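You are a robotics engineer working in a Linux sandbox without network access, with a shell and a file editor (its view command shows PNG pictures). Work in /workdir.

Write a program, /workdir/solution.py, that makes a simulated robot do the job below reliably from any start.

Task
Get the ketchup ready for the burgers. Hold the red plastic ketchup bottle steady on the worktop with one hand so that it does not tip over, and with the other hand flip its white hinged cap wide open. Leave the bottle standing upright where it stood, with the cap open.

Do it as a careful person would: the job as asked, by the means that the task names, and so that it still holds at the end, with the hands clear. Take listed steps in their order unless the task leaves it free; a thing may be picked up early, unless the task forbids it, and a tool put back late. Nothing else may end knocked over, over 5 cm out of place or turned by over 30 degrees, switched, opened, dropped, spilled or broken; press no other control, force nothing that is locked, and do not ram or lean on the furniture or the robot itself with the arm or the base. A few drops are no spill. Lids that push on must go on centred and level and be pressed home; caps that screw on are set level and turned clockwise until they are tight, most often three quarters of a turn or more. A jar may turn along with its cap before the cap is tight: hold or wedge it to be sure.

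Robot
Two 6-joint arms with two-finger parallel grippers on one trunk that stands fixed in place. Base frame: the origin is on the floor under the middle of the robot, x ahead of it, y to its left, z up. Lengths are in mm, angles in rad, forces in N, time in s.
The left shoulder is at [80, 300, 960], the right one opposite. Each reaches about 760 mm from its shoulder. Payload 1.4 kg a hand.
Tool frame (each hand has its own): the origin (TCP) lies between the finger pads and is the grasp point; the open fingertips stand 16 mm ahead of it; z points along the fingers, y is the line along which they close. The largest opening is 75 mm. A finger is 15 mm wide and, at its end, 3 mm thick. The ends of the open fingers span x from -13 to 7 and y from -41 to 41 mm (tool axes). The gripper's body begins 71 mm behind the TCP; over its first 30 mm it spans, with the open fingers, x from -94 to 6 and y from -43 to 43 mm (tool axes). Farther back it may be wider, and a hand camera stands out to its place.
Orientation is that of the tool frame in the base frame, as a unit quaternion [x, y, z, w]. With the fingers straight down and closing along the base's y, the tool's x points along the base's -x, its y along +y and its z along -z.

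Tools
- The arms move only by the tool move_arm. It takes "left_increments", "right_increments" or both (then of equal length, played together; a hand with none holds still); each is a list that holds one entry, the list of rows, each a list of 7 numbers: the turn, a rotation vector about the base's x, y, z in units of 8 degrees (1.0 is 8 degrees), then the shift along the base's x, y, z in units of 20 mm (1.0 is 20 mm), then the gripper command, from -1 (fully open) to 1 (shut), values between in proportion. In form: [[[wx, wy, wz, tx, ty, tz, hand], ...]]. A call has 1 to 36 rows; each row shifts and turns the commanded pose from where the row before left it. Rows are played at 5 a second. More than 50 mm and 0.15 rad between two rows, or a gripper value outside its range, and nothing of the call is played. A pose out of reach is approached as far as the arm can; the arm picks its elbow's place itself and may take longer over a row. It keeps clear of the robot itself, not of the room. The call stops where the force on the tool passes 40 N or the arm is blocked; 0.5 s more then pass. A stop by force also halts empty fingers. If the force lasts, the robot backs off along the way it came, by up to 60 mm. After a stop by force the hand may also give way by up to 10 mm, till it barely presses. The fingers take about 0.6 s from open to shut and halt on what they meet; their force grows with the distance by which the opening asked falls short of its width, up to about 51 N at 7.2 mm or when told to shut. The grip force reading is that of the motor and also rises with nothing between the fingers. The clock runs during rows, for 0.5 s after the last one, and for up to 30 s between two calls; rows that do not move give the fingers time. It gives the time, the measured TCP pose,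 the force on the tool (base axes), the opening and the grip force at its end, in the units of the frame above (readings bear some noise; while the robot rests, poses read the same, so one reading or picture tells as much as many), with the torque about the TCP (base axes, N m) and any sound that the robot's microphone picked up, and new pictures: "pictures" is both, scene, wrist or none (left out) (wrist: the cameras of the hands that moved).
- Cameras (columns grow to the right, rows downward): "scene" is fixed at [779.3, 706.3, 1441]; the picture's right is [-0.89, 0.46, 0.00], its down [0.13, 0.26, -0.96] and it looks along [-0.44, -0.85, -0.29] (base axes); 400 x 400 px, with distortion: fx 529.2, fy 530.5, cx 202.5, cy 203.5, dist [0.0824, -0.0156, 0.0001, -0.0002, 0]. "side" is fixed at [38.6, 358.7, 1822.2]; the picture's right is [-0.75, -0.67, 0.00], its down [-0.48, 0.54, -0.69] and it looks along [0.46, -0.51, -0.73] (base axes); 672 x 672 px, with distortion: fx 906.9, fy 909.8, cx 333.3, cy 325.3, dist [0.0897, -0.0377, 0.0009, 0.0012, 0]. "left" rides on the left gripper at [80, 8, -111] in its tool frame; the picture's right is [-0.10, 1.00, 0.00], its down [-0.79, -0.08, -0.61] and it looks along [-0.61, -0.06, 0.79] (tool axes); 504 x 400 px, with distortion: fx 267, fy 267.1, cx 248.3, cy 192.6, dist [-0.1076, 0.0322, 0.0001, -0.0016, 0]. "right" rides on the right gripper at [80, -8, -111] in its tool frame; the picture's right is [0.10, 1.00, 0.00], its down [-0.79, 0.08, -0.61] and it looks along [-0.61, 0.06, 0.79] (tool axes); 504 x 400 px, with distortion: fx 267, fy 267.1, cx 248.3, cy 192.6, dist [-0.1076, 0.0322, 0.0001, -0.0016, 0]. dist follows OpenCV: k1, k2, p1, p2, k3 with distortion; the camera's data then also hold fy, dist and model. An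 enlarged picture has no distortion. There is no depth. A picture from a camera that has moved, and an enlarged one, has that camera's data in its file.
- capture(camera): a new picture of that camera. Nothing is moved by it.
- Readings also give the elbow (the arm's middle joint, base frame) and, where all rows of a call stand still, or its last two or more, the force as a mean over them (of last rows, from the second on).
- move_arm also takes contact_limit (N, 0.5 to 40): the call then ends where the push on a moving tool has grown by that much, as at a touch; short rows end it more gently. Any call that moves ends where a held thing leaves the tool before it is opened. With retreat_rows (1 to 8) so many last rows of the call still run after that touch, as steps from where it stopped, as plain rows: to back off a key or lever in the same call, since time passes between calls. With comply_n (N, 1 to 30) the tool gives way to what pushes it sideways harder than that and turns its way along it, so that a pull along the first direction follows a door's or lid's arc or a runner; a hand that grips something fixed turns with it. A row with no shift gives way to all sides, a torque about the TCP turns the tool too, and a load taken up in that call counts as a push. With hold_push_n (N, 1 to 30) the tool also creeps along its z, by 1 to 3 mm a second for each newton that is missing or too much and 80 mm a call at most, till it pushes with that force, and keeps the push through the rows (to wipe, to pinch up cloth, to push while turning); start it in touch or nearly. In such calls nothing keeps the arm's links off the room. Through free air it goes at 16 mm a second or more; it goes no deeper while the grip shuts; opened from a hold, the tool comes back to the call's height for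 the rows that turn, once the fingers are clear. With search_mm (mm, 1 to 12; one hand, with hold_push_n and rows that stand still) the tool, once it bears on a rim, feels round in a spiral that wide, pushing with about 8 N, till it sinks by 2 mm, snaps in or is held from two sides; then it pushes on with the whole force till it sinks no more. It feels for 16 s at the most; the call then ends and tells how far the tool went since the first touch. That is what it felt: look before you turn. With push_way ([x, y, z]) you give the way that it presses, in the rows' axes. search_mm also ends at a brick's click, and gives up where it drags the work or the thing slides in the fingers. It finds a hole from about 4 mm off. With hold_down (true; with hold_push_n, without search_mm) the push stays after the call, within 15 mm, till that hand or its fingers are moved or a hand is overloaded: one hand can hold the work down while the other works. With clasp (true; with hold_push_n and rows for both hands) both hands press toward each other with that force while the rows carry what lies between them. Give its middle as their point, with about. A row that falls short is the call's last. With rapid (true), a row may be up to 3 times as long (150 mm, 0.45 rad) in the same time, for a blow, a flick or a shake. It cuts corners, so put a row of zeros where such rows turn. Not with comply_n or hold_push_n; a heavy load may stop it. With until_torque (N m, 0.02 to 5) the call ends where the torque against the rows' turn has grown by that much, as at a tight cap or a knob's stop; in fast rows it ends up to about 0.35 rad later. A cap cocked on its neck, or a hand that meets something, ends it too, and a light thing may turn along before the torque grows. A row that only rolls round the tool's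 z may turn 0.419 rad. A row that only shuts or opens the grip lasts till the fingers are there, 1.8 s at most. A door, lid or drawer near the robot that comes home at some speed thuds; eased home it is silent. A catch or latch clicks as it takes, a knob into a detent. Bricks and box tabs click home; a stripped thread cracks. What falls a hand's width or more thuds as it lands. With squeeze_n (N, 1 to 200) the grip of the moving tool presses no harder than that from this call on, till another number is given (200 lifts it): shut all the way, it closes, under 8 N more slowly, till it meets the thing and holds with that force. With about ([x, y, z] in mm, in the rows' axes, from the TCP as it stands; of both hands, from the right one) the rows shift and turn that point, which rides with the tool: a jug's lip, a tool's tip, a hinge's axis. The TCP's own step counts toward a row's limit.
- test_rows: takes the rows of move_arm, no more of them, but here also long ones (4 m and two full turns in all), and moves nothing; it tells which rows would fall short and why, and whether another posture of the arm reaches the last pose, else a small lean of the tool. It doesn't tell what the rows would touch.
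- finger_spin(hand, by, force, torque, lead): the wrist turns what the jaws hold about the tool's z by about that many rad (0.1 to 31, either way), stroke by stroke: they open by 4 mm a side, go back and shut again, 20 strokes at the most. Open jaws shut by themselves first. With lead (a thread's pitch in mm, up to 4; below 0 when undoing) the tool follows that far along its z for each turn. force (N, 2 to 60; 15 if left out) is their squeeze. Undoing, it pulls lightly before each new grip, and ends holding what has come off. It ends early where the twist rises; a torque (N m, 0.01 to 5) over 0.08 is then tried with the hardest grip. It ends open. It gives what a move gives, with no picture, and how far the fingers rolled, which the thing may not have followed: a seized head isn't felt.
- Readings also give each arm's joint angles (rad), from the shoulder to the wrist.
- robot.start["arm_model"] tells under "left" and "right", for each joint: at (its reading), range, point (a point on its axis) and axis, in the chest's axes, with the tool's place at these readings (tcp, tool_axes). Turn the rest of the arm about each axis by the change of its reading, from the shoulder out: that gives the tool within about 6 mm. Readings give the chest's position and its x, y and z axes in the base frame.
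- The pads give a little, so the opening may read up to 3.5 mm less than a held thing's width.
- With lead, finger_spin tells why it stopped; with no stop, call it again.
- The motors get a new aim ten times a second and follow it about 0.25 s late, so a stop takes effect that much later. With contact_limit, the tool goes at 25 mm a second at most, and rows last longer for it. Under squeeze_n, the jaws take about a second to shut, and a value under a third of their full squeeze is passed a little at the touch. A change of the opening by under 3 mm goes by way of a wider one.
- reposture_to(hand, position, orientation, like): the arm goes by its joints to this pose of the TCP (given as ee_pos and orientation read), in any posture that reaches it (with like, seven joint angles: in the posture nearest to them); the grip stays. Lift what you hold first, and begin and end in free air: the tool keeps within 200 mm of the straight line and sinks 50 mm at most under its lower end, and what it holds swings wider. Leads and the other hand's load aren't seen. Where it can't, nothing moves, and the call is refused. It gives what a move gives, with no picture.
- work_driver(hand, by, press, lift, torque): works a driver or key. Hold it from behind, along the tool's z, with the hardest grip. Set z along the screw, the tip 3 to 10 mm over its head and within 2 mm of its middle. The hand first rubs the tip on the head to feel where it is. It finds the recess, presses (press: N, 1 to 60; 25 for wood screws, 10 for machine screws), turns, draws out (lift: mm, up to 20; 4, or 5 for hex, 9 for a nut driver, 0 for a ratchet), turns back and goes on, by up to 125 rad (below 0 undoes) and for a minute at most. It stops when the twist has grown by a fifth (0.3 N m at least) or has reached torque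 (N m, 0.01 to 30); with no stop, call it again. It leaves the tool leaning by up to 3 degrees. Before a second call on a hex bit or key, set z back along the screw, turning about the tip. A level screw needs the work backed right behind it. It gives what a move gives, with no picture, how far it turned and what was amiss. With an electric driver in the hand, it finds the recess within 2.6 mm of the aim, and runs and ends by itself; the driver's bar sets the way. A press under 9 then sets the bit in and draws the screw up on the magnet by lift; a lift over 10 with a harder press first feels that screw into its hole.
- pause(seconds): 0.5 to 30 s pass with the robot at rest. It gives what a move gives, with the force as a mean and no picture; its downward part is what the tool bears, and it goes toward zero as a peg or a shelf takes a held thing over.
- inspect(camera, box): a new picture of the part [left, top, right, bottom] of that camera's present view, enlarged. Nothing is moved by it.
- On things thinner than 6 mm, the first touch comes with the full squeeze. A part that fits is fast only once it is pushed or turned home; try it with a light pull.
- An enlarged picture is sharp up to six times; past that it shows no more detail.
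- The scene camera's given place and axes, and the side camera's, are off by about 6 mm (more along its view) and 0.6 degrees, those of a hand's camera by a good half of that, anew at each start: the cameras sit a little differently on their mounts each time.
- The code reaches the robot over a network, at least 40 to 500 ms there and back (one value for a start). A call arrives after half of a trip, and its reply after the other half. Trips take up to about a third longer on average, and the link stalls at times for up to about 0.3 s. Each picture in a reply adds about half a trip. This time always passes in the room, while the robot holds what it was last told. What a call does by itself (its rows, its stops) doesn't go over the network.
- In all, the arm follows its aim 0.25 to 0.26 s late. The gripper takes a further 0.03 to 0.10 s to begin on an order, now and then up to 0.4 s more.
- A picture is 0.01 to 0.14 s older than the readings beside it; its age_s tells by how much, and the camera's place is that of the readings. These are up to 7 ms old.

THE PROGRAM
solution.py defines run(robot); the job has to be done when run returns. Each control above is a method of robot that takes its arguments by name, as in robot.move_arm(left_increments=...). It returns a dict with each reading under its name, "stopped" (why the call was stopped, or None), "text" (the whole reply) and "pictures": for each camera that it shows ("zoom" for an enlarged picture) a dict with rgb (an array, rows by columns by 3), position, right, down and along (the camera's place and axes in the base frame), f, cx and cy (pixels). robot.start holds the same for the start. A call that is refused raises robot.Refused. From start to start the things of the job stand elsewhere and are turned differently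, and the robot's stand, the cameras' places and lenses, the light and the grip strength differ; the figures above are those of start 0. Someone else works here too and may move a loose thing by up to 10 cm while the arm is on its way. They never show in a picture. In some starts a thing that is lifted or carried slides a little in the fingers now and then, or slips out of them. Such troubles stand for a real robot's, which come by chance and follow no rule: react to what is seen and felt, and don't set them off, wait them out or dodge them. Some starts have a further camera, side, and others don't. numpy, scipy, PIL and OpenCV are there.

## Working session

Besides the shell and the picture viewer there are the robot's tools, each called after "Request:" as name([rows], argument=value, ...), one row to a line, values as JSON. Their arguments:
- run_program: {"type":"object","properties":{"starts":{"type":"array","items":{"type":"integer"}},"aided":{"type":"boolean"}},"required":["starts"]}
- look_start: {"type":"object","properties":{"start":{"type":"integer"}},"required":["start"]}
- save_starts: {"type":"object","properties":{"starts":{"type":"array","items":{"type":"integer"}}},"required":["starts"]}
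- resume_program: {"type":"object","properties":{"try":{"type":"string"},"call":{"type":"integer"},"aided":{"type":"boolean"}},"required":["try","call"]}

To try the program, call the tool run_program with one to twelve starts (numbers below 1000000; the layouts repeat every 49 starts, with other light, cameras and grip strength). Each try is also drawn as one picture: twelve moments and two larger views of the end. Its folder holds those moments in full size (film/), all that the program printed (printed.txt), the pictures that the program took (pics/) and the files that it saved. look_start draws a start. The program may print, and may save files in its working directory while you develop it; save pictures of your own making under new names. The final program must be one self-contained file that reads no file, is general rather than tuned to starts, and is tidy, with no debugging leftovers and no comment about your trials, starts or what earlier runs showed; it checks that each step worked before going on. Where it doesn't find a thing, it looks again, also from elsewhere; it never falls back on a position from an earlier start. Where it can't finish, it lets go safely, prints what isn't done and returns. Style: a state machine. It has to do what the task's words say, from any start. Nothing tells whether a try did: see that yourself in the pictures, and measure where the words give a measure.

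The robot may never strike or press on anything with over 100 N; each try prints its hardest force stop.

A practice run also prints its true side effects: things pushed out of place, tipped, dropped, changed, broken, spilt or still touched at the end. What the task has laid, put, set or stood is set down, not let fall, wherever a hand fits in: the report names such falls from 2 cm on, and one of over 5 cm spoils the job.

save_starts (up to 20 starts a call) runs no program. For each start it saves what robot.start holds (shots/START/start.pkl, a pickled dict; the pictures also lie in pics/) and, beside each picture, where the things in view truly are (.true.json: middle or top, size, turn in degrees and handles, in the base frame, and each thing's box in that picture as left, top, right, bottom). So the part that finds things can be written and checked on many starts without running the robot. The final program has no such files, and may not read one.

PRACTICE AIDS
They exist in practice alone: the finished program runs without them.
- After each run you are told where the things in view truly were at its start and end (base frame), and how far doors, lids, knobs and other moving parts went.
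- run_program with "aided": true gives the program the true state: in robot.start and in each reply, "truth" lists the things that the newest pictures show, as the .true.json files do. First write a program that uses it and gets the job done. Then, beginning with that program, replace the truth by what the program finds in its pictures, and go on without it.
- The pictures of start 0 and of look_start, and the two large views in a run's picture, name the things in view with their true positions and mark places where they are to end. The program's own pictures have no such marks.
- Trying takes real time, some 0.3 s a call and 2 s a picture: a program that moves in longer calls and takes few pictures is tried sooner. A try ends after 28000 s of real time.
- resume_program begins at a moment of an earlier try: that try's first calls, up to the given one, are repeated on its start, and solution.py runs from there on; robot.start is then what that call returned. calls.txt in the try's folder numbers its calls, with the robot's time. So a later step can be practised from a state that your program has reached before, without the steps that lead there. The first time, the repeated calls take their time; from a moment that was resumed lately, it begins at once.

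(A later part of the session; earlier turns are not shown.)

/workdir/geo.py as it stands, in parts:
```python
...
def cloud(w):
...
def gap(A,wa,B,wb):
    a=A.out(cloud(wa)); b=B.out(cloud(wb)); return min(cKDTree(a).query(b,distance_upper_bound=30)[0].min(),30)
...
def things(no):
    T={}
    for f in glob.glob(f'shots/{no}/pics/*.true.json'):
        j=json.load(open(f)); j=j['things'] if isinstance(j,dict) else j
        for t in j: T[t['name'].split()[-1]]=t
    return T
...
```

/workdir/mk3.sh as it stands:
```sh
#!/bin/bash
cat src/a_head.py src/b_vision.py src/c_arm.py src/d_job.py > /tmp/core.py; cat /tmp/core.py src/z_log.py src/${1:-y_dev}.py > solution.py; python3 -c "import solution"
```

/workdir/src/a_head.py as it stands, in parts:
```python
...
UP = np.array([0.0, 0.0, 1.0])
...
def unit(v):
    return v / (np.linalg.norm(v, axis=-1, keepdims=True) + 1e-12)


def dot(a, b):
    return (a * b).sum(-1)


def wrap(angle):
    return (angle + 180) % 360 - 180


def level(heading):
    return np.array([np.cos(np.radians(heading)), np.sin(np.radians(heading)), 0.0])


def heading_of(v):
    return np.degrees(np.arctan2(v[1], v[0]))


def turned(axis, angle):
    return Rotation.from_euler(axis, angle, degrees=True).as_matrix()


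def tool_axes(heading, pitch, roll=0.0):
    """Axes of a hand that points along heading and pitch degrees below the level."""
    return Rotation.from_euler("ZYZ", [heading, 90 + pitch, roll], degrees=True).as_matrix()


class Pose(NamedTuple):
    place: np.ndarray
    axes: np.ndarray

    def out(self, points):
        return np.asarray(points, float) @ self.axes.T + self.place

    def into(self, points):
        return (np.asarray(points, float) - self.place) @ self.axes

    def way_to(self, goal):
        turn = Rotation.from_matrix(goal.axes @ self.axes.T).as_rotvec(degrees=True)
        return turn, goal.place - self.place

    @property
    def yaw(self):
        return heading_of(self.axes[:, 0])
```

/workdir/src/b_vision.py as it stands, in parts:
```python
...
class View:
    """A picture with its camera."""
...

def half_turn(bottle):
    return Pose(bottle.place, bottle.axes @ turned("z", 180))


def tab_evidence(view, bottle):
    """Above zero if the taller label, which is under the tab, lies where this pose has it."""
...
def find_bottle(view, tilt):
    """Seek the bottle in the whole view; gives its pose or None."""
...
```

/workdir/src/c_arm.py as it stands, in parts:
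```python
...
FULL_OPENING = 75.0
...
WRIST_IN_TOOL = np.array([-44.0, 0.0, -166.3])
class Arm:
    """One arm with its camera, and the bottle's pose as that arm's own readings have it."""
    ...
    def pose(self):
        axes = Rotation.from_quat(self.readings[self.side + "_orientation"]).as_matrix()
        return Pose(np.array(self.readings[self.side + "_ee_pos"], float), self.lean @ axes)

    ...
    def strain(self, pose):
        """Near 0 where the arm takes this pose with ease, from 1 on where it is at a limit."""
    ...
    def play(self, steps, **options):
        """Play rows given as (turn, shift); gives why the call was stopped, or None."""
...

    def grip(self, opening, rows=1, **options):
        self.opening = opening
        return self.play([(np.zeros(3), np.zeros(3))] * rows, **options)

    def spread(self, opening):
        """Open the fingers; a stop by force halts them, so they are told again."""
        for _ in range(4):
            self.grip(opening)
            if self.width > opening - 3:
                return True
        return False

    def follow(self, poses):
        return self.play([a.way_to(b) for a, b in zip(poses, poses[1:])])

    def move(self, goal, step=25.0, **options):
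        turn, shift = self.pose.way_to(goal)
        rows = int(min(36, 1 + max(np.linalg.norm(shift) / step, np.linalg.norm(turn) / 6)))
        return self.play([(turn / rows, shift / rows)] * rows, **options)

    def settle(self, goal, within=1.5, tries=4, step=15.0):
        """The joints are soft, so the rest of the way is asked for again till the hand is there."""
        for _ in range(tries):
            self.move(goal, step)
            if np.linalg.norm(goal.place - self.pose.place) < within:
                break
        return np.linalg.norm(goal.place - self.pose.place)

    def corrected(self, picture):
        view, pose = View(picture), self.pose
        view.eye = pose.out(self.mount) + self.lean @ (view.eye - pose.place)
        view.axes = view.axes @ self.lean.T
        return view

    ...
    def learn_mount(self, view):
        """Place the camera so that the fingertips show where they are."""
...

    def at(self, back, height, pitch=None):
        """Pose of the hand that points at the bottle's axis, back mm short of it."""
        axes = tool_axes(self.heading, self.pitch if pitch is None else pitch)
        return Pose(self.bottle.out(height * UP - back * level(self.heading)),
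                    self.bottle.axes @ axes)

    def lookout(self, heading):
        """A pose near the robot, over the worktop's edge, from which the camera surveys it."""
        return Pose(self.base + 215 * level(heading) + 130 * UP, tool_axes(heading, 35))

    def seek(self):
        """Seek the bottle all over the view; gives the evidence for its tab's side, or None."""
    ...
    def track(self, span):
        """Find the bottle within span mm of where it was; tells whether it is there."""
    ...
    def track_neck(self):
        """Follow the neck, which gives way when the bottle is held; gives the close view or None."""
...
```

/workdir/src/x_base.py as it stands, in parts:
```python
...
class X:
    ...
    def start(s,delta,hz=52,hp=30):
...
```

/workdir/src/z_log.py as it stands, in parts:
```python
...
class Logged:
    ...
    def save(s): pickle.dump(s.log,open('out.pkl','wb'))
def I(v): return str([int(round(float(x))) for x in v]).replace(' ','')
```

View /workdir/pics/a.png

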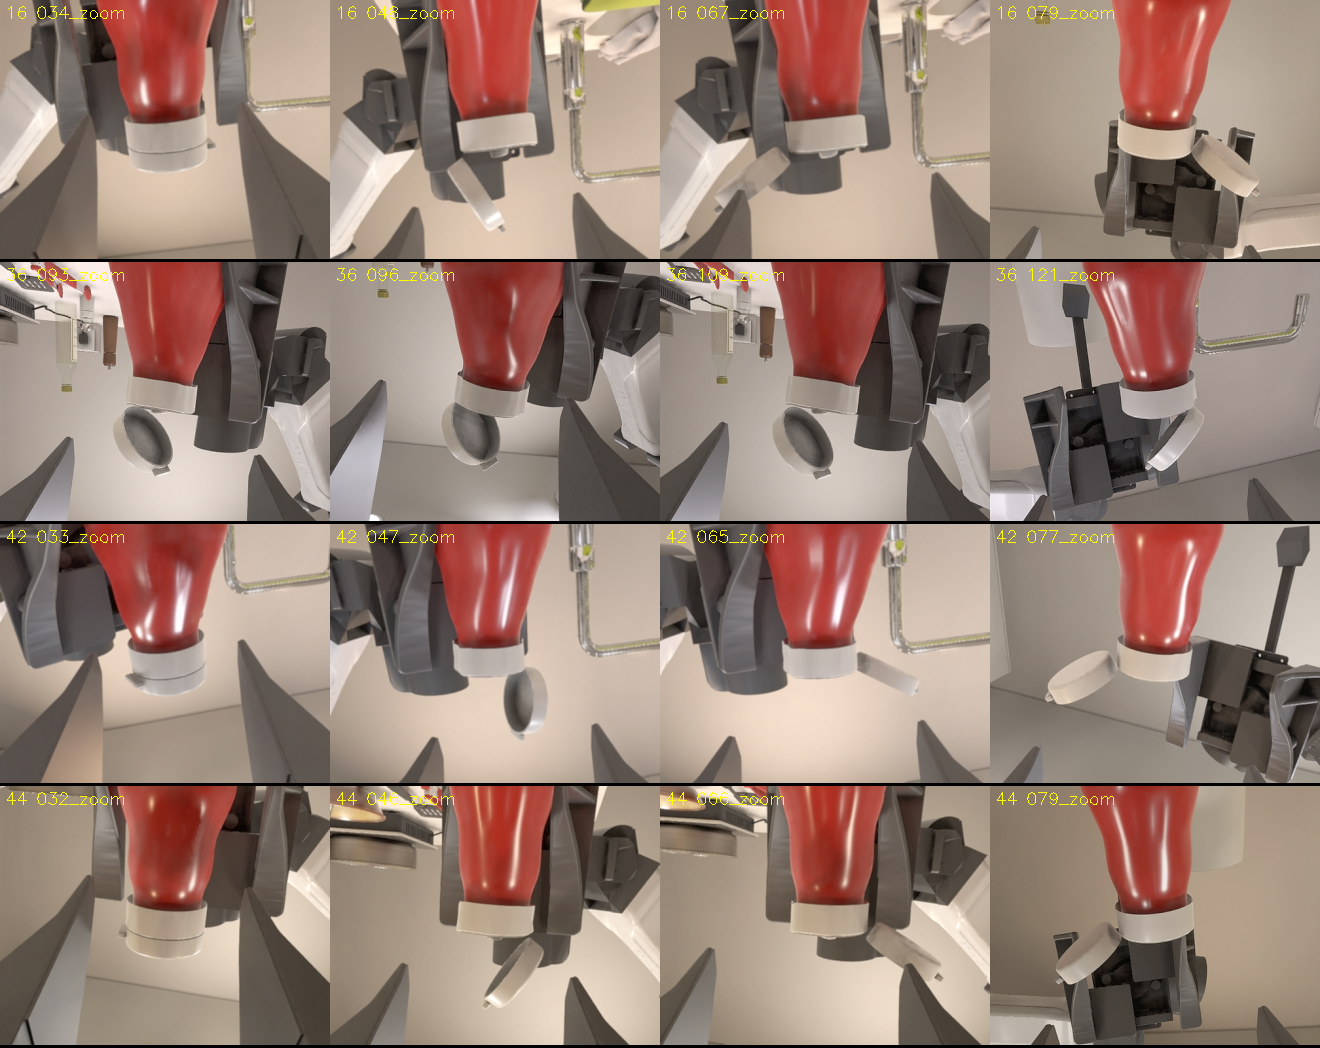

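```bash
cd /workdir; cp src/d_job.py src/old_d_job.py; cat > src/d_job.py <<'E'


# ---------------------------------------------------------------- the job

# places of a hand: mm short of the bottle's axis, and height over the worktop
FAR_FROM_BODY = (115, 145)
BEFORE_BODY = (70, 122)
ON_BODY = (6, 118)
FAR_FROM_CAP = (105, 190)
BEFORE_CAP = (65, 222)
BESIDE_CAP = (45, 182)
ON_CAP = (3, 179)

HOLD_FORCE = 25
AROUND_CAP, PINCHED = 62, 26  # openings of the fingers
UNLATCHED, HALF_OPEN, WIDE_OPEN = 10, 50, 138  # angles of the lid


class State(Enum):
    WAKE = auto()
    SURVEY = auto()
    PLAN = auto()
    APPROACH = auto()
    HOLD = auto()
    EXAMINE = auto()
    UNLATCH = auto()
    LIFT = auto()
    SWING = auto()
    RELEASE = auto()
    VERIFY = auto()
    RESTART = auto()
    GIVE_UP = auto()
    END = auto()


MOST_VISITS = {State.SURVEY: 6, State.UNLATCH: 8, State.LIFT: 10, State.SWING: 5,
               State.EXAMINE: 30}


class Job:
    """Each state is a method that acts, checks how that went and gives the next state."""

    def __init__(self, robot):
        self.robot = robot
        readings = dict(robot.start)
        self.arms = [Arm(robot, side, readings) for side in ("left", "right")]
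        self.holder = self.opener = None
        self.turn_needed = self.turn_made = 0.0
        self.lid_angle = 0.0
        self.visits = Counter()

    def run(self):
        state = State.WAKE
        while state is not State.END:
            self.visits[state] += 1
            if self.visits[state] > MOST_VISITS.get(state, np.inf):
                state = State.GIVE_UP
            state = getattr(self, state.name.lower())()

    def wake(self):
        for arm in self.arms:
            arm.learn_mount(arm.corrected(self.robot.start["pictures"][arm.side]))
            place, axes = arm.pose
            outward = heading_of(place - arm.base)
            rise = max(arm.base[2] + 40 - place[2], 0)
            arm.move(Pose(place + rise * UP - 20 * level(outward), axes), 40)
            arm.move(arm.lookout(outward), 40)
        return State.SURVEY

    def rough_place(self):
        for camera in ("scene", "side"):
            if camera in self.robot.start["pictures"]:
                bottle = find_bottle(View(self.robot.capture(camera=camera)["pictures"][camera]), 1)
                if bottle is not None:
                    return bottle.place
        return None

    def survey(self):
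        place, evidence = self.rough_place(), []
        for arm in self.arms:
            toward = -30 * np.sign(arm.base[1]) if place is None else heading_of(place - arm.base)
            for aside in (0, -20, 20):
                arm.move(arm.lookout(toward + aside), 40)
                seen = arm.seek()
                if seen is not None:
                    evidence.append(seen)
                    place = arm.bottle.place
                    break
            else:
                return State.SURVEY
        surer = self.arms[int(np.argmax(evidence))].bottle
        for arm in self.arms:
            if abs(wrap(arm.bottle.yaw - surer.yaw)) > 90:
                arm.bottle = arm.bottle.spun(180)
        return State.PLAN

    def assign(self, arms, turn, aside, pitch):
        """The holder faces a narrow side; the opener comes that far aside from facing the tab."""
        self.holder, self.opener = holder, opener = arms
        outward = heading_of(holder.bottle.place - holder.base)
        holder.heading = 0 if abs(wrap(holder.bottle.yaw - outward)) < 90 else 180
        self.turn_needed = -turn * np.sign(holder.base[1])
        opener.heading = 90 + aside * level(holder.heading)[0] + self.turn_needed
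        holder.pitch, opener.pitch = 0, pitch

    def awkwardness(self, choice):
        self.assign(*choice)
        (holder, opener), turn, aside, pitch = choice
        cost = 0.012 * abs(turn) - 0.004 * pitch + 0.012 * max(60 - aside, 0) + 0.03 * max(aside - 95, 0)
        poses = [(holder, holder.at(*FAR_FROM_BODY)), (holder, holder.at(*ON_BODY)),
                 (holder, holder.at(*ON_BODY, self.turn_needed)),
                 (opener, opener.at(*BEFORE_CAP)), (opener, opener.at(*ON_CAP))]
        hinge_side = opener.bottle.spun(self.turn_needed).axes[:, 1]
        place, axes = opener.at(0, 225)
        poses.append((opener, Pose(place + (30 + 50 * level(aside)[1]) * hinge_side, axes)))
        return cost + sum(arm.strain(pose) ** 8 for arm, pose in poses)

    def plan(self):
        choices = product((self.arms, self.arms[::-1]), range(-10, 61, 5), range(25, 116, 10), (0, 10, 20))
        self.choice = min(choices, key=self.awkwardness)
        self.assign(*self.choice)
        return State.APPROACH

    def approach(self):
        holder, opener = self.holder, self.opener
        for arm, place in ((holder, FAR_FROM_BODY), (opener, FAR_FROM_CAP)):
            arm.move(arm.at(*place))
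            if not arm.track(40):
                return State.RESTART
        for place, span in ((BEFORE_BODY, 20), (ON_BODY, 9)):
            holder.settle(holder.at(*place), 2, 3)
            if not holder.track(span):
                return State.RESTART
        holder.settle(holder.at(*ON_BODY))
        return State.HOLD

    def turn_bottle(self, angle):
        """Turn the held bottle on the spot, on its foot."""
        holder = self.holder
        if angle:
            holder.follow([holder.at(*ON_BODY, a) for a in np.linspace(0, angle, int(abs(angle) / 5) + 2)])
        for arm in self.arms:
            arm.bottle = arm.bottle.spun(angle)
        self.opener.heading -= angle
        self.turn_made += angle
        self.steady()

    def steady(self):
        holder = self.holder
        goal = holder.at(*ON_BODY)
        if np.linalg.norm(goal.place - holder.pose.place) > 3:
            holder.move(goal, 8)

    def hold(self):
        self.holder.grip(0, squeeze_n=HOLD_FORCE)
        if not 30 < self.holder.width < 60:
            return State.RESTART
        self.turn_bottle(self.turn_needed)
        return State.EXAMINE

    def examine(self):
        opener = self.opener
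        self.steady()
        opener.opening = FULL_OPENING
        opener.settle(opener.at(*BEFORE_CAP), 5, 2)
        view = opener.track_neck()
        if view is None:
            return State.EXAMINE
        self.lid_angle = self.measure(opener, view)
        if self.lid_angle < UNLATCHED and self.visits[State.UNLATCH] <= self.visits[State.LIFT]:
            return State.UNLATCH
        if self.lid_angle < HALF_OPEN:
            return State.LIFT
        return State.SWING if self.lid_angle < WIDE_OPEN else State.RELEASE

    def unlatch(self):
        opener = self.opener
        opener.opening = AROUND_CAP
        opener.settle(opener.at(*BESIDE_CAP), 3, 2)
        opener.track_neck()
        opener.settle(opener.at(*ON_CAP), 2, 3)
        self.note('H')
        opener.opening = PINCHED
        opener.shift([0 * UP] * 2 + [15 * UP] * 3, squeeze_n=200)
        self.note('')
        opener.opening = AROUND_CAP
        opener.shift([15 * UP])
        opener.spread(AROUND_CAP)
        opener.draw_back(BEFORE_CAP[0])
        return State.EXAMINE

    def fingertip_at(self, short, y, height):
        """Pose of the open hand that has the lower corner of its leading fingertip there."""
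        opener, side = self.opener, level(self.holder.heading)[0]
        axes = opener.at(0, 0).axes
        tip = opener.bottle.out([-short * level(opener.heading)[0], y, height])
        return Pose(tip - axes @ [6.5, side * 39, 16], axes)

    def lift(self):
        opener = self.opener
        opener.settle(self.fingertip_at(15, -36, 176), 3, 2)
        opener.track_neck()
        opener.settle(self.fingertip_at(-2, -22, 172), 1.5, 3)
        self.note('under')
        inward = opener.bottle.axes[:, 1]
        for _ in range(4):
            opener.shift([14 * UP + 2.5 * inward] * 2)
            if opener.pose.place[2] > self.fingertip_at(0, -20, 198).place[2]:
                break
        self.note('up')
        opener.shift([7 * UP + 8 * inward] * 3)
        opener.draw_back(BEFORE_CAP[0])
        return State.EXAMINE

    def swing(self):
        opener = self.opener
        for place, within in (((10, -32, 214), 4), ((-3, -20, 212), 2), ((-3, 30, 213), 4), ((-3, 44, 207), 3)):
            opener.settle(self.fingertip_at(*place), within, 2, 10)
        opener.move(self.fingertip_at(5, 15, 250))
        opener.draw_back(BEFORE_CAP[0])
        return State.EXAMINE

    def let_go(self):
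        holder = self.holder
        self.opener.draw_back(FAR_FROM_CAP[0])
        if holder.opening < FULL_OPENING:
            self.turn_bottle(-self.turn_made)
            for opening in np.arange(holder.width + 4, 62, 5):
                holder.grip(opening, 2)
            holder.spread(FULL_OPENING)
        holder.draw_back(FAR_FROM_BODY[0])

    def release(self):
        self.let_go()
        return State.VERIFY

    def verify(self):
        holder = self.holder
        holder.settle(holder.at(100, 205), 5, 2)
        self.measure(holder, holder.track_neck())
        return State.END

    def restart(self):
        self.let_go()
        return State.SURVEY

    def give_up(self):
        if self.holder:
            self.let_go()
        print("Not done")
        return State.END
E
python3 - <<'E'
import re
p='/workdir/src/a_head.py'; s=open(p).read()
s=s.replace('''    @property
    def yaw(self):''','''    def spun(self, angle):
        return Pose(self.place, self.axes @ turned("z", angle))

    @property
    def yaw(self):'''); open(p,'w').write(s)
p='/workdir/src/b_vision.py'; s=open(p).read()
s=s.replace('''def half_turn(bottle):
    return Pose(bottle.place, bottle.axes @ turned("z", 180))


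''','').replace('half_turn(bottle)','bottle.spun(180)'); open(p,'w').write(s)
p='/workdir/src/c_arm.py'; s=open(p).read()
s=s.replace('''    def at(self, back, height, pitch=None):
        """Pose of the hand that points at the bottle's axis, back mm short of it."""
        axes = tool_axes(self.heading, self.pitch if pitch is None else pitch)
        return Pose(self.bottle.out(height * UP - back * level(self.heading)),
                    self.bottle.axes @ axes)
''','''    def at(self, back, height, around=0.0):
        """Pose of the hand that points at the bottle's axis, back mm short of it."""
        heading = self.heading + around
        return Pose(self.bottle.out(height * UP - back * level(heading)),
                    self.bottle.axes @ tool_axes(heading, self.pitch))

    def draw_back(self, back):
        """Draw the hand straight back, till it is back mm short of the bottle's axis."""
        (place, axes), ahead = self.pose, self.bottle.axes @ level(self.heading)
        self.move(Pose(place - ahead * max(back + dot(place - self.bottle.place, ahead), 0), axes), 15)
''').replace('''    def grip(self, opening, rows=1, **options):
        self.opening = opening
        return self.play([(np.zeros(3), np.zeros(3))] * rows, **options)
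''','''    def shift(self, shifts, **options):
        return self.play([(np.zeros(3), shift) for shift in shifts], **options)

    def grip(self, opening, rows=1, **options):
        self.opening = opening
        return self.shift(np.zeros((rows, 3)), **options)
'''); open(p,'w').write(s)
E
cat > src/y_dev.py <<'E'
class Dev(Job):
    def note(s,t):
        B=s.opener; R=B.bottle.axes; r=s.robot; click='C'*('click' in B.readings['text']); r.capture(camera=B.side); T=r.T
        print(' ',t,'L%g'%T['lid']['now'],'t%d'%(int(T['bottle'].get('top_z',0))%100),I(B.bottle.into(B.pose.place)),click,end=';')
    def plan(s):
        st=super().plan(); print(s.holder.side,s.choice[1:],end=''); return st
    def measure(s,arm,view):
        T=s.robot.T; a=T['lid']['now']; ax=T['lid']['axis']; print('\nLID',a,'fit %.2f'%arm.share,'dyaw %d'%wrap(heading_of(ax)+180-arm.bottle.yaw),I(s.holder.bottle.into(s.holder.pose.place)),end=' ')
        if view: s.data.append(dict(view=dict(rgb=view.rgb,position=view.eye,right=view.axes[0],down=view.axes[1],along=view.axes[2],f=view.focal[0],fy=view.focal[1],cx=view.centre[0],cy=view.centre[1]),bottle=tuple(arm.bottle),angle=a,heading=arm.heading))
        return a
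    def restart(s): print('RESTART',[getattr(a,'share',None) for a in s.arms]); return super().restart()
def run(robot):
    r=Logged(robot); j=Dev(r); j.data=[]
    try: j.run()
    finally: r.save(); pickle.dump(j.data,open('lids.pkl','wb'))
E
./mk3.sh y_dev
cat > t_plan2.py <<'E'
from geo import *
import time
class R: pass
def seg(a,b,n=12): return a+np.linspace(0,1,n)[:,None]*(b-a)
for no in range(49):
    T=things(no); b=Pose(np.r_[T['bottle']['centre'][:2],910.],turned('z',T['bottle']['yaw']))
    r=R(); r.start={}; j=Job(r)
    for a in j.arms: a.bottle=b
    t=time.time(); j.plan(); t=time.time()-t; A,B=j.holder,j.opener
    PA=[A.at(*FAR_FROM_BODY),A.at(*ON_BODY),A.at(*ON_BODY,j.turn_needed),A.at(100,205)]; far=B.at(*FAR_FROM_CAP); g0=min(gap(p,75,far,75) for p in PA)
    B.bottle=b.spun(j.turn_needed); B.heading-=j.turn_needed
    PB=[far,B.at(*BEFORE_CAP),B.at(*ON_CAP),j.fingertip_at(-2,-22,172),j.fingertip_at(-3,44,207),B.at(0,250)]
    g=min(gap(PA[2],42,p,w) for p,w in zip(PB,(75,75,62,75,75)))
    clear=[]
    for k,t_ in T.items():
        if k in('bottle','lid') or 'size' not in t_: continue
        O=Pose(np.array(t_['centre']),turned('z',t_.get('yaw',0) or 0)); sz=np.array(t_['size'])/2
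        def d(P):
            q=np.abs(O.into(P))
            if k=='roll': return np.hypot(np.maximum(np.hypot(q[:,0],q[:,1])-sz[0],0),np.maximum(q[:,2]-sz[2],0)).min()
            return np.linalg.norm(np.maximum(q-sz,0),axis=1).min()
        m=min(min(d(p.out(cloud(75)[::7])),d(seg(p.out(WRIST_IN_TOOL),p.out(WRIST_IN_TOOL)+unit((a.base-p.out(WRIST_IN_TOOL))*[1,1,0])*150))-35) for a,P in ((A,PA),(B,PB)) for p in P)
        if m<50: clear.append((k,int(m)))
    print(no,int(wrap(b.yaw-90)),A.side[0],j.choice[1:],'%.2f %.2f'%(max(map(A.strain,PA)),max(map(B.strain,PB))),int(g0),int(g),*clear)
print(t)
E
python3 t_plan2.py
```

```text
0 63 l (60, 95, 10) 0.76 0.81 30 15
1 -91 l (50, 25, 10) 0.35 0.82 5 3 ('roll', 2)
2 -106 l (15, 25, 10) 0.01 0.80 30 3
3 -108 l (15, 25, 20) 0.00 0.82 30 3
4 89 r (40, 25, 20) 0.63 0.80 10 3
5 -81 l (35, 25, 0) 0.57 0.86 16 3
6 54 l (30, 115, 0) 0.74 1.23 30 6
7 154 r (0, 55, 10) 0.60 0.49 30 5
8 30 l (10, 105, 0) 0.79 1.22 30 12
9 -53 r (50, 95, 20) 0.73 1.14 30 15
10 114 r (0, 25, 0) 0.00 0.69 30 3
11 -43 r (45, 95, 20) 0.59 0.87 30 15
12 106 r (60, 25, 0) 0.78 0.66 5 3
13 -76 l (60, 25, 0) 0.69 0.72 5 3
14 -12 r (5, 95, 20) 0.92 1.08 30 15
15 122 r (5, 25, 20) 0.00 0.87 30 3
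16 -4 r (5, 95, 20) 0.81 0.96 30 15
17 -137 l (5, 35, 0) 0.00 0.64 30 4
18 117 r (15, 25, 20) 0.00 0.78 30 3
19 64 l (60, 95, 20) 0.76 1.04 30 15
20 135 r (25, 25, 0) 0.39 0.54 27 3
21 -139 l (0, 35, 0) 0.00 0.69 30 4
22 -52 r (40, 95, 10) 0.68 1.09 30 15
23 -89 l (30, 25, 0) 0.27 0.82 21 3
24 156 r (0, 35, 0) 0.50 0.74 30 4
25 -41 r (40, 95, 10) 0.72 0.85 30 15
26 -143 l (0, 25, 0) 0.12 0.47 30 3
27 -100 l (25, 25, 10) 0.15 0.77 27 3 ('roll', 45)
28 24 l (25, 95, 20) 0.59 0.96 30 15 ('roll', 29)
29 69 l (55, 115, 20) 0.00 0.87 30 5 ('roll', 46)
30 -46 r (55, 95, 20) 0.77 0.81 30 15
31 127 r (45, 25, 0) 0.81 0.57 6 3
32 -5 r (10, 95, 10) 0.80 1.00 30 15
33 141 r (0, 35, 0) 0.00 0.68 30 4
34 143 r (0, 45, 0) 0.00 0.80 30 5
35 -118 l (20, 25, 0) 0.00 0.73 30 3 ('roll', -15)
36 -140 l (5, 45, 20) 0.00 0.76 30 4
37 -11 r (15, 95, 20) 0.70 0.99 30 15
38 51 l (50, 95, 10) 0.72 0.84 30 15 ('platter', 15)
39 98 r (25, 25, 20) 0.40 0.86 27 3
40 156 r (5, 45, 10) 0.00 0.73 30 5
41 151 r (20, 25, 0) 0.63 0.49 30 3
42 160 r (0, 55, 0) 0.56 0.59 30 6
43 -166 l (0, 65, 10) 0.78 0.58 30 8
44 -14 l (-5, 95, 20) 1.10 0.93 30 15 ('roll', 44)
45 20 l (20, 105, 20) 0.62 0.91 30 11 ('roll', 7)
46 124 r (20, 25, 0) 0.17 0.76 30 3
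47 144 r (25, 25, 0) 0.68 0.62 27 3
48 -59 r (60, 95, 20) 0.73 0.82 30 15
0.3224024772644043
```

```bash
cd /workdir/src; ls -la; cat mk3.sh; wc -l a_head.py b_vision.py c_arm.py d_job.py y_dev.py; cat a_head.py
```

```text
total 136
drwxr-xr-x 2 agent agent  4096 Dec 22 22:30 .
drwxr-xr-x 8 agent agent  4096 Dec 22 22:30 ..
-rw-r--r-- 1 agent agent  1945 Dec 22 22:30 a_head.py
-rw-r--r-- 1 agent agent 13352 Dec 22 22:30 b_vision.py
-rw-r--r-- 1 agent agent  7631 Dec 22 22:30 c_arm.py
-rw-r--r-- 1 agent agent  9226 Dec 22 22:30 d_job.py
-rw-r--r-- 1 agent agent  8054 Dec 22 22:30 old_d_job.py
-rw-r--r-- 1 agent agent   614 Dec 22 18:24 x_1.py
-rw-r--r-- 1 agent agent   662 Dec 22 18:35 x_2.py
-rw-r--r-- 1 agent agent   836 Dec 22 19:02 x_3.py
-rw-r--r-- 1 agent agent  3881 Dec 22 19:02 x_base.py
-rw-r--r-- 1 agent agent  1136 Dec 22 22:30 y_dev.py
-rw-r--r-- 1 agent agent   896 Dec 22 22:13 y_plan.py
-rw-r--r-- 1 agent agent   457 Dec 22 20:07 y_r1.py
-rw-r--r-- 1 agent agent  1790 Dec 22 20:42 y_r2.py
-rw-r--r-- 1 agent agent   792 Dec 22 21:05 y_r3.py
-rw-r--r-- 1 agent agent   699 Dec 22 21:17 y_r4.py
-rw-r--r-- 1 agent agent   408 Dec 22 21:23 y_r5.py
-rw-r--r-- 1 agent agent   653 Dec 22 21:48 y_r6.py
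-rw-r--r-- 1 agent agent  1977 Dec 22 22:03 y_r7.py
-rw-r--r-- 1 agent agent  1882 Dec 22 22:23 y_r8.py
-rw-r--r-- 1 agent agent  3004 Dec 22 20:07 y_rand.py
-rw-r--r-- 1 agent agent  1175 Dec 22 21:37 y_seq.py
-rw-r--r-- 1 agent agent  6629 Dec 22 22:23 y_tmp.py
-rw-r--r-- 1 agent agent   847 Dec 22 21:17 y_u.py
-rw-r--r-- 1 agent agent   883 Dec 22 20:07 z_log.py
   71 a_head.py
  276 b_vision.py
  166 c_arm.py
  251 d_job.py
   15 y_dev.py
  779 total
"""Hold the ketchup bottle with one hand and flip its cap wide open with the other.

Lengths are in mm, angles in degrees, forces in N. The bottle's own frame has its origin in the
middle of the foot, x along the broad side, z up, the cap's tab toward -y and its hinge toward +y.
"""
from collections import Counter
from enum import Enum, auto
from itertools import product
from typing import NamedTuple

import cv2
import numpy as np
from scipy.interpolate import PchipInterpolator
from scipy.ndimage import map_coordinates
from scipy.spatial.transform import Rotation

UP = np.array([0.0, 0.0, 1.0])


# ---------------------------------------------------------------- geometry

def unit(v):
    return v / (np.linalg.norm(v, axis=-1, keepdims=True) + 1e-12)


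def dot(a, b):
    return (a * b).sum(-1)


def wrap(angle):
    return (angle + 180) % 360 - 180


def level(heading):
    return np.array([np.cos(np.radians(heading)), np.sin(np.radians(heading)), 0.0])


def heading_of(v):
    return np.degrees(np.arctan2(v[1], v[0]))


def turned(axis, angle):
    return Rotation.from_euler(axis, angle, degrees=True).as_matrix()


def tool_axes(heading, pitch, roll=0.0):
    """Axes of a hand that points along heading and pitch degrees below the level."""
    return Rotation.from_euler("ZYZ", [heading, 90 + pitch, roll], degrees=True).as_matrix()


class Pose(NamedTuple):
    place: np.ndarray
    axes: np.ndarray

    def out(self, points):
        return np.asarray(points, float) @ self.axes.T + self.place

    def into(self, points):
        return (np.asarray(points, float) - self.place) @ self.axes

    def way_to(self, goal):
        turn = Rotation.from_matrix(goal.axes @ self.axes.T).as_rotvec(degrees=True)
        return turn, goal.place - self.place

    def spun(self, angle):
        return Pose(self.place, self.axes @ turned("z", angle))

    @property
    def yaw(self):
        return heading_of(self.axes[:, 0])
cat: mk3.sh: No such file or directory
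```

```bash
cd /workdir/src; cat c_arm.py d_job.py
```

```text
# ---------------------------------------------------------------- the arms

FULL_OPENING = 75.0
UPPER_ARM, FOREARM, WRIST_LINK = 264.0, 252.0, 74.0
WRIST_IN_TOOL = np.array([-44.0, 0.0, -166.3])


class Arm:
    """One arm with its camera, and the bottle's pose as that arm's own readings have it."""

    def __init__(self, robot, side, readings):
        self.robot, self.side, self.readings = robot, side, readings
        self.base = np.array([60.0, 300.0 if side == "left" else -300.0, 960.0])
        self.opening = FULL_OPENING
        self.lean = np.eye(3)  # turns the orientation that is read into the true one
        self.mount = np.zeros(3)  # where the camera truly sits, from its given place (tool axes)
        self.bottle = None
        self.heading = self.pitch = 0.0  # how the hand points at the bottle, in the bottle's frame

    @property
    def pose(self):
        axes = Rotation.from_quat(self.readings[self.side + "_orientation"]).as_matrix()
        return Pose(np.array(self.readings[self.side + "_ee_pos"], float), self.lean @ axes)

    @property
    def width(self):
        return self.readings[self.side + "_grip_width"]

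    def strain(self, pose):
        """Near 0 where the arm takes this pose with ease, from 1 on where it is at a limit."""
        wrist, ahead = pose.out(WRIST_IN_TOOL), pose.axes[:, 2]
        outward = unit((wrist - self.base) * [1, 1, 0])
        link = unit(dot(ahead, outward) * outward + ahead[2] * UP)
        span = wrist - WRIST_LINK * link - self.base - 20 * outward
        length = np.linalg.norm(span)
        cosine = (FOREARM ** 2 + length ** 2 - UPPER_ARM ** 2) / (2 * FOREARM * length)
        forearm = np.arctan2(span[2], dot(span, outward)) - np.arccos(np.clip(cosine, -1, 1))
        bend = np.degrees(forearm - np.arctan2(link[2], dot(link, outward))) - 14
        aside = np.degrees(np.arccos(min(dot(link, ahead), 1)))
        return max((length - 450) / 60, (abs(bend) - 50) / 35, (aside - 45) / 38, 0.0)

    def play(self, steps, **options):
        """Play rows given as (turn, shift); gives why the call was stopped, or None."""
        grip = float(np.clip(1 - 2 * self.opening / FULL_OPENING, -1, 1))
        rows = [np.r_[np.asarray(turn) / 8, np.asarray(shift) / 20, grip].tolist()
                for turn, shift in steps]
        reply = self.robot.move_arm(**{self.side + "_increments": [rows]}, **options)
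        self.readings.update(reply)
        return reply["stopped"]

    def shift(self, shifts, **options):
        return self.play([(np.zeros(3), shift) for shift in shifts], **options)

    def grip(self, opening, rows=1, **options):
        self.opening = opening
        return self.shift(np.zeros((rows, 3)), **options)

    def spread(self, opening):
        """Open the fingers; a stop by force halts them, so they are told again."""
        for _ in range(4):
            self.grip(opening)
            if self.width > opening - 3:
                return True
        return False

    def follow(self, poses):
        return self.play([a.way_to(b) for a, b in zip(poses, poses[1:])])

    def move(self, goal, step=25.0, **options):
        turn, shift = self.pose.way_to(goal)
        rows = int(min(36, 1 + max(np.linalg.norm(shift) / step, np.linalg.norm(turn) / 6)))
        return self.play([(turn / rows, shift / rows)] * rows, **options)

    def settle(self, goal, within=1.5, tries=4, step=15.0):
        """The joints are soft, so the rest of the way is asked for again till the hand is there."""
        for _ in range(tries):
            self.move(goal, step)
            if np.linalg.norm(goal.place - self.pose.place) < within:
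                break
        return np.linalg.norm(goal.place - self.pose.place)

    def corrected(self, picture):
        view, pose = View(picture), self.pose
        view.eye = pose.out(self.mount) + self.lean @ (view.eye - pose.place)
        view.axes = view.axes @ self.lean.T
        return view

    def look(self):
        return self.corrected(self.robot.capture(camera=self.side)["pictures"][self.side])

    def look_closer(self, view, point, radius):
        reply = self.robot.inspect(camera=self.side, box=box_around(view, point, radius))
        return self.corrected(reply["pictures"]["zoom"])

    def learn_mount(self, view):
        """Place the camera so that the fingertips show where they are."""
        pose, total, moment = self.pose, np.zeros((3, 3)), np.zeros(3)
        for side in (-1, 1):
            tip = pose.out([6.1, side * (self.width / 2 + 1.95), 16])
            ray = fingertip_ray(view, tip)
            across = np.eye(3) - np.outer(ray, ray)
            total += across
            moment += across @ (tip - view.eye)
        shift = np.linalg.lstsq(total, moment, rcond=None)[0] @ pose.axes
        if np.linalg.norm(shift) < 15:
            self.mount = self.mount + shift

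    def learn_lean(self, bottle):
        """The bottle stands upright, so the tilt that it shows is the hand's own."""
        tilt = Rotation.align_vectors([UP], [bottle.axes[:, 2]])[0].as_matrix()
        hand = self.pose.place
        self.lean = tilt @ self.lean
        self.bottle = Pose(hand + tilt @ (bottle.place - hand), tilt @ bottle.axes)

    def at(self, back, height, around=0.0):
        """Pose of the hand that points at the bottle's axis, back mm short of it."""
        heading = self.heading + around
        return Pose(self.bottle.out(height * UP - back * level(heading)),
                    self.bottle.axes @ tool_axes(heading, self.pitch))

    def draw_back(self, back):
        """Draw the hand straight back, till it is back mm short of the bottle's axis."""
        (place, axes), ahead = self.pose, self.bottle.axes @ level(self.heading)
        self.move(Pose(place - ahead * max(back + dot(place - self.bottle.place, ahead), 0), axes), 15)

    def lookout(self, heading):
        """A pose near the robot, over the worktop's edge, from which the camera surveys it."""
        return Pose(self.base + 215 * level(heading) + 130 * UP, tool_axes(heading, 35))

    def seek(self):
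        """Seek the bottle all over the view; gives the evidence for its tab's side, or None."""
        view = self.look()
        bottle = find_bottle(view, 5)
        if bottle is not None:
            view = self.look_closer(view, bottle.out(100 * UP), 140)
            bottle = find_bottle(view, 5)
        if bottle is None:
            return None
        self.learn_lean(bottle)
        return tab_evidence(view, bottle)

    def track(self, span):
        """Find the bottle within span mm of where it was; tells whether it is there."""
        view = self.look()
        guess = slide_bottle(view, self.bottle, span)
        bottle, share = fit_bottle(view, guess, np.array([15, 4, 6]) * span / 30)
        self.share = share
        if share > FAIR_FIT:
            self.learn_lean(bottle)
        return share > FAIR_FIT

    def track_neck(self):
        """Follow the neck, which gives way when the bottle is held; gives the close view or None."""
        view, doubt = self.look(), (3, 0.5, 1)
        guess = slide_bottle(view, self.bottle, 15, SHOULDER)
        guess = fit_bottle(view, guess, doubt, above=SHOULDER)[0]
        view = self.look_closer(view, guess.out(190 * UP), 65)
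        bottle, share = fit_bottle(view, guess, doubt, (4, 3, 2, 1.5, 1.5), SHOULDER)
        self.share = share
        if share < FAIR_FIT:
            return None
        shift = bottle.out(COLLAR_FOOT * UP) - self.bottle.out(COLLAR_FOOT * UP)
        self.bottle = Pose(self.bottle.place + shift, self.bottle.axes)
        return view



# ---------------------------------------------------------------- the job

# places of a hand: mm short of the bottle's axis, and height over the worktop
FAR_FROM_BODY = (115, 145)
BEFORE_BODY = (70, 122)
ON_BODY = (6, 118)
FAR_FROM_CAP = (105, 190)
BEFORE_CAP = (65, 222)
BESIDE_CAP = (45, 182)
ON_CAP = (3, 179)

HOLD_FORCE = 25
AROUND_CAP, PINCHED = 62, 26  # openings of the fingers
UNLATCHED, HALF_OPEN, WIDE_OPEN = 10, 50, 138  # angles of the lid


class State(Enum):
    WAKE = auto()
    SURVEY = auto()
    PLAN = auto()
    APPROACH = auto()
    HOLD = auto()
    EXAMINE = auto()
    UNLATCH = auto()
    LIFT = auto()
    SWING = auto()
    RELEASE = auto()
    VERIFY = auto()
    RESTART = auto()
    GIVE_UP = auto()
    END = auto()


MOST_VISITS = {State.SURVEY: 6, State.UNLATCH: 8, State.LIFT: 10, State.SWING: 5,
               State.EXAMINE: 30}


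class Job:
    """Each state is a method that acts, checks how that went and gives the next state."""

    def __init__(self, robot):
        self.robot = robot
        readings = dict(robot.start)
        self.arms = [Arm(robot, side, readings) for side in ("left", "right")]
        self.holder = self.opener = None
        self.turn_needed = self.turn_made = 0.0
        self.lid_angle = 0.0
        self.visits = Counter()

    def run(self):
        state = State.WAKE
        while state is not State.END:
            self.visits[state] += 1
            if self.visits[state] > MOST_VISITS.get(state, np.inf):
                state = State.GIVE_UP
            state = getattr(self, state.name.lower())()

    def wake(self):
        for arm in self.arms:
            arm.learn_mount(arm.corrected(self.robot.start["pictures"][arm.side]))
            place, axes = arm.pose
            outward = heading_of(place - arm.base)
            rise = max(arm.base[2] + 40 - place[2], 0)
            arm.move(Pose(place + rise * UP - 20 * level(outward), axes), 40)
            arm.move(arm.lookout(outward), 40)
        return State.SURVEY

    def rough_place(self):
        for camera in ("scene", "side"):
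            if camera in self.robot.start["pictures"]:
                bottle = find_bottle(View(self.robot.capture(camera=camera)["pictures"][camera]), 1)
                if bottle is not None:
                    return bottle.place
        return None

    def survey(self):
        place, evidence = self.rough_place(), []
        for arm in self.arms:
            toward = -30 * np.sign(arm.base[1]) if place is None else heading_of(place - arm.base)
            for aside in (0, -20, 20):
                arm.move(arm.lookout(toward + aside), 40)
                seen = arm.seek()
                if seen is not None:
                    evidence.append(seen)
                    place = arm.bottle.place
                    break
            else:
                return State.SURVEY
        surer = self.arms[int(np.argmax(evidence))].bottle
        for arm in self.arms:
            if abs(wrap(arm.bottle.yaw - surer.yaw)) > 90:
                arm.bottle = arm.bottle.spun(180)
        return State.PLAN

    def assign(self, arms, turn, aside, pitch):
        """The holder faces a narrow side; the opener comes that far aside from facing the tab."""
        self.holder, self.opener = holder, opener = arms
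        outward = heading_of(holder.bottle.place - holder.base)
        holder.heading = 0 if abs(wrap(holder.bottle.yaw - outward)) < 90 else 180
        self.turn_needed = -turn * np.sign(holder.base[1])
        opener.heading = 90 + aside * level(holder.heading)[0] + self.turn_needed
        holder.pitch, opener.pitch = 0, pitch

    def awkwardness(self, choice):
        self.assign(*choice)
        (holder, opener), turn, aside, pitch = choice
        cost = 0.012 * abs(turn) - 0.004 * pitch + 0.012 * max(60 - aside, 0) + 0.03 * max(aside - 95, 0)
        poses = [(holder, holder.at(*FAR_FROM_BODY)), (holder, holder.at(*ON_BODY)),
                 (holder, holder.at(*ON_BODY, self.turn_needed)),
                 (opener, opener.at(*BEFORE_CAP)), (opener, opener.at(*ON_CAP))]
        hinge_side = opener.bottle.spun(self.turn_needed).axes[:, 1]
        place, axes = opener.at(0, 225)
        poses.append((opener, Pose(place + (30 + 50 * level(aside)[1]) * hinge_side, axes)))
        return cost + sum(arm.strain(pose) ** 8 for arm, pose in poses)

    def plan(self):
        choices = product((self.arms, self.arms[::-1]), range(-10, 61, 5), range(25, 116, 10), (0, 10, 20))
        self.choice = min(choices, key=self.awkwardness)
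        self.assign(*self.choice)
        return State.APPROACH

    def approach(self):
        holder, opener = self.holder, self.opener
        for arm, place in ((holder, FAR_FROM_BODY), (opener, FAR_FROM_CAP)):
            arm.move(arm.at(*place))
            if not arm.track(40):
                return State.RESTART
        for place, span in ((BEFORE_BODY, 20), (ON_BODY, 9)):
            holder.settle(holder.at(*place), 2, 3)
            if not holder.track(span):
                return State.RESTART
        holder.settle(holder.at(*ON_BODY))
        return State.HOLD

    def turn_bottle(self, angle):
        """Turn the held bottle on the spot, on its foot."""
        holder = self.holder
        if angle:
            holder.follow([holder.at(*ON_BODY, a) for a in np.linspace(0, angle, int(abs(angle) / 5) + 2)])
        for arm in self.arms:
            arm.bottle = arm.bottle.spun(angle)
        self.opener.heading -= angle
        self.turn_made += angle
        self.steady()

    def steady(self):
        holder = self.holder
        goal = holder.at(*ON_BODY)
        if np.linalg.norm(goal.place - holder.pose.place) > 3:
            holder.move(goal, 8)

    def hold(self):
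        self.holder.grip(0, squeeze_n=HOLD_FORCE)
        if not 30 < self.holder.width < 60:
            return State.RESTART
        self.turn_bottle(self.turn_needed)
        return State.EXAMINE

    def examine(self):
        opener = self.opener
        self.steady()
        opener.opening = FULL_OPENING
        opener.settle(opener.at(*BEFORE_CAP), 5, 2)
        view = opener.track_neck()
        if view is None:
            return State.EXAMINE
        self.lid_angle = self.measure(opener, view)
        if self.lid_angle < UNLATCHED and self.visits[State.UNLATCH] <= self.visits[State.LIFT]:
            return State.UNLATCH
        if self.lid_angle < HALF_OPEN:
            return State.LIFT
        return State.SWING if self.lid_angle < WIDE_OPEN else State.RELEASE

    def unlatch(self):
        opener = self.opener
        opener.opening = AROUND_CAP
        opener.settle(opener.at(*BESIDE_CAP), 3, 2)
        opener.track_neck()
        opener.settle(opener.at(*ON_CAP), 2, 3)
        self.note('H')
        opener.opening = PINCHED
        opener.shift([0 * UP] * 2 + [15 * UP] * 3, squeeze_n=200)
        self.note('')
        opener.opening = AROUND_CAP
        opener.shift([15 * UP])
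        opener.spread(AROUND_CAP)
        opener.draw_back(BEFORE_CAP[0])
        return State.EXAMINE

    def fingertip_at(self, short, y, height):
        """Pose of the open hand that has the lower corner of its leading fingertip there."""
        opener, side = self.opener, level(self.holder.heading)[0]
        axes = opener.at(0, 0).axes
        tip = opener.bottle.out([-short * level(opener.heading)[0], y, height])
        return Pose(tip - axes @ [6.5, side * 39, 16], axes)

    def lift(self):
        opener = self.opener
        opener.settle(self.fingertip_at(15, -36, 176), 3, 2)
        opener.track_neck()
        opener.settle(self.fingertip_at(-2, -22, 172), 1.5, 3)
        self.note('under')
        inward = opener.bottle.axes[:, 1]
        for _ in range(4):
            opener.shift([14 * UP + 2.5 * inward] * 2)
            if opener.pose.place[2] > self.fingertip_at(0, -20, 198).place[2]:
                break
        self.note('up')
        opener.shift([7 * UP + 8 * inward] * 3)
        opener.draw_back(BEFORE_CAP[0])
        return State.EXAMINE

    def swing(self):
        opener = self.opener
        for place, within in (((10, -32, 214), 4), ((-3, -20, 212), 2), ((-3, 30, 213), 4), ((-3, 44, 207), 3)):
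            opener.settle(self.fingertip_at(*place), within, 2, 10)
        opener.move(self.fingertip_at(5, 15, 250))
        opener.draw_back(BEFORE_CAP[0])
        return State.EXAMINE

    def let_go(self):
        holder = self.holder
        self.opener.draw_back(FAR_FROM_CAP[0])
        if holder.opening < FULL_OPENING:
            self.turn_bottle(-self.turn_made)
            for opening in np.arange(holder.width + 4, 62, 5):
                holder.grip(opening, 2)
            holder.spread(FULL_OPENING)
        holder.draw_back(FAR_FROM_BODY[0])

    def release(self):
        self.let_go()
        return State.VERIFY

    def verify(self):
        holder = self.holder
        holder.settle(holder.at(100, 205), 5, 2)
        self.measure(holder, holder.track_neck())
        return State.END

    def restart(self):
        self.let_go()
        return State.SURVEY

    def give_up(self):
        if self.holder:
            self.let_go()
        print("Not done")
        return State.END
```

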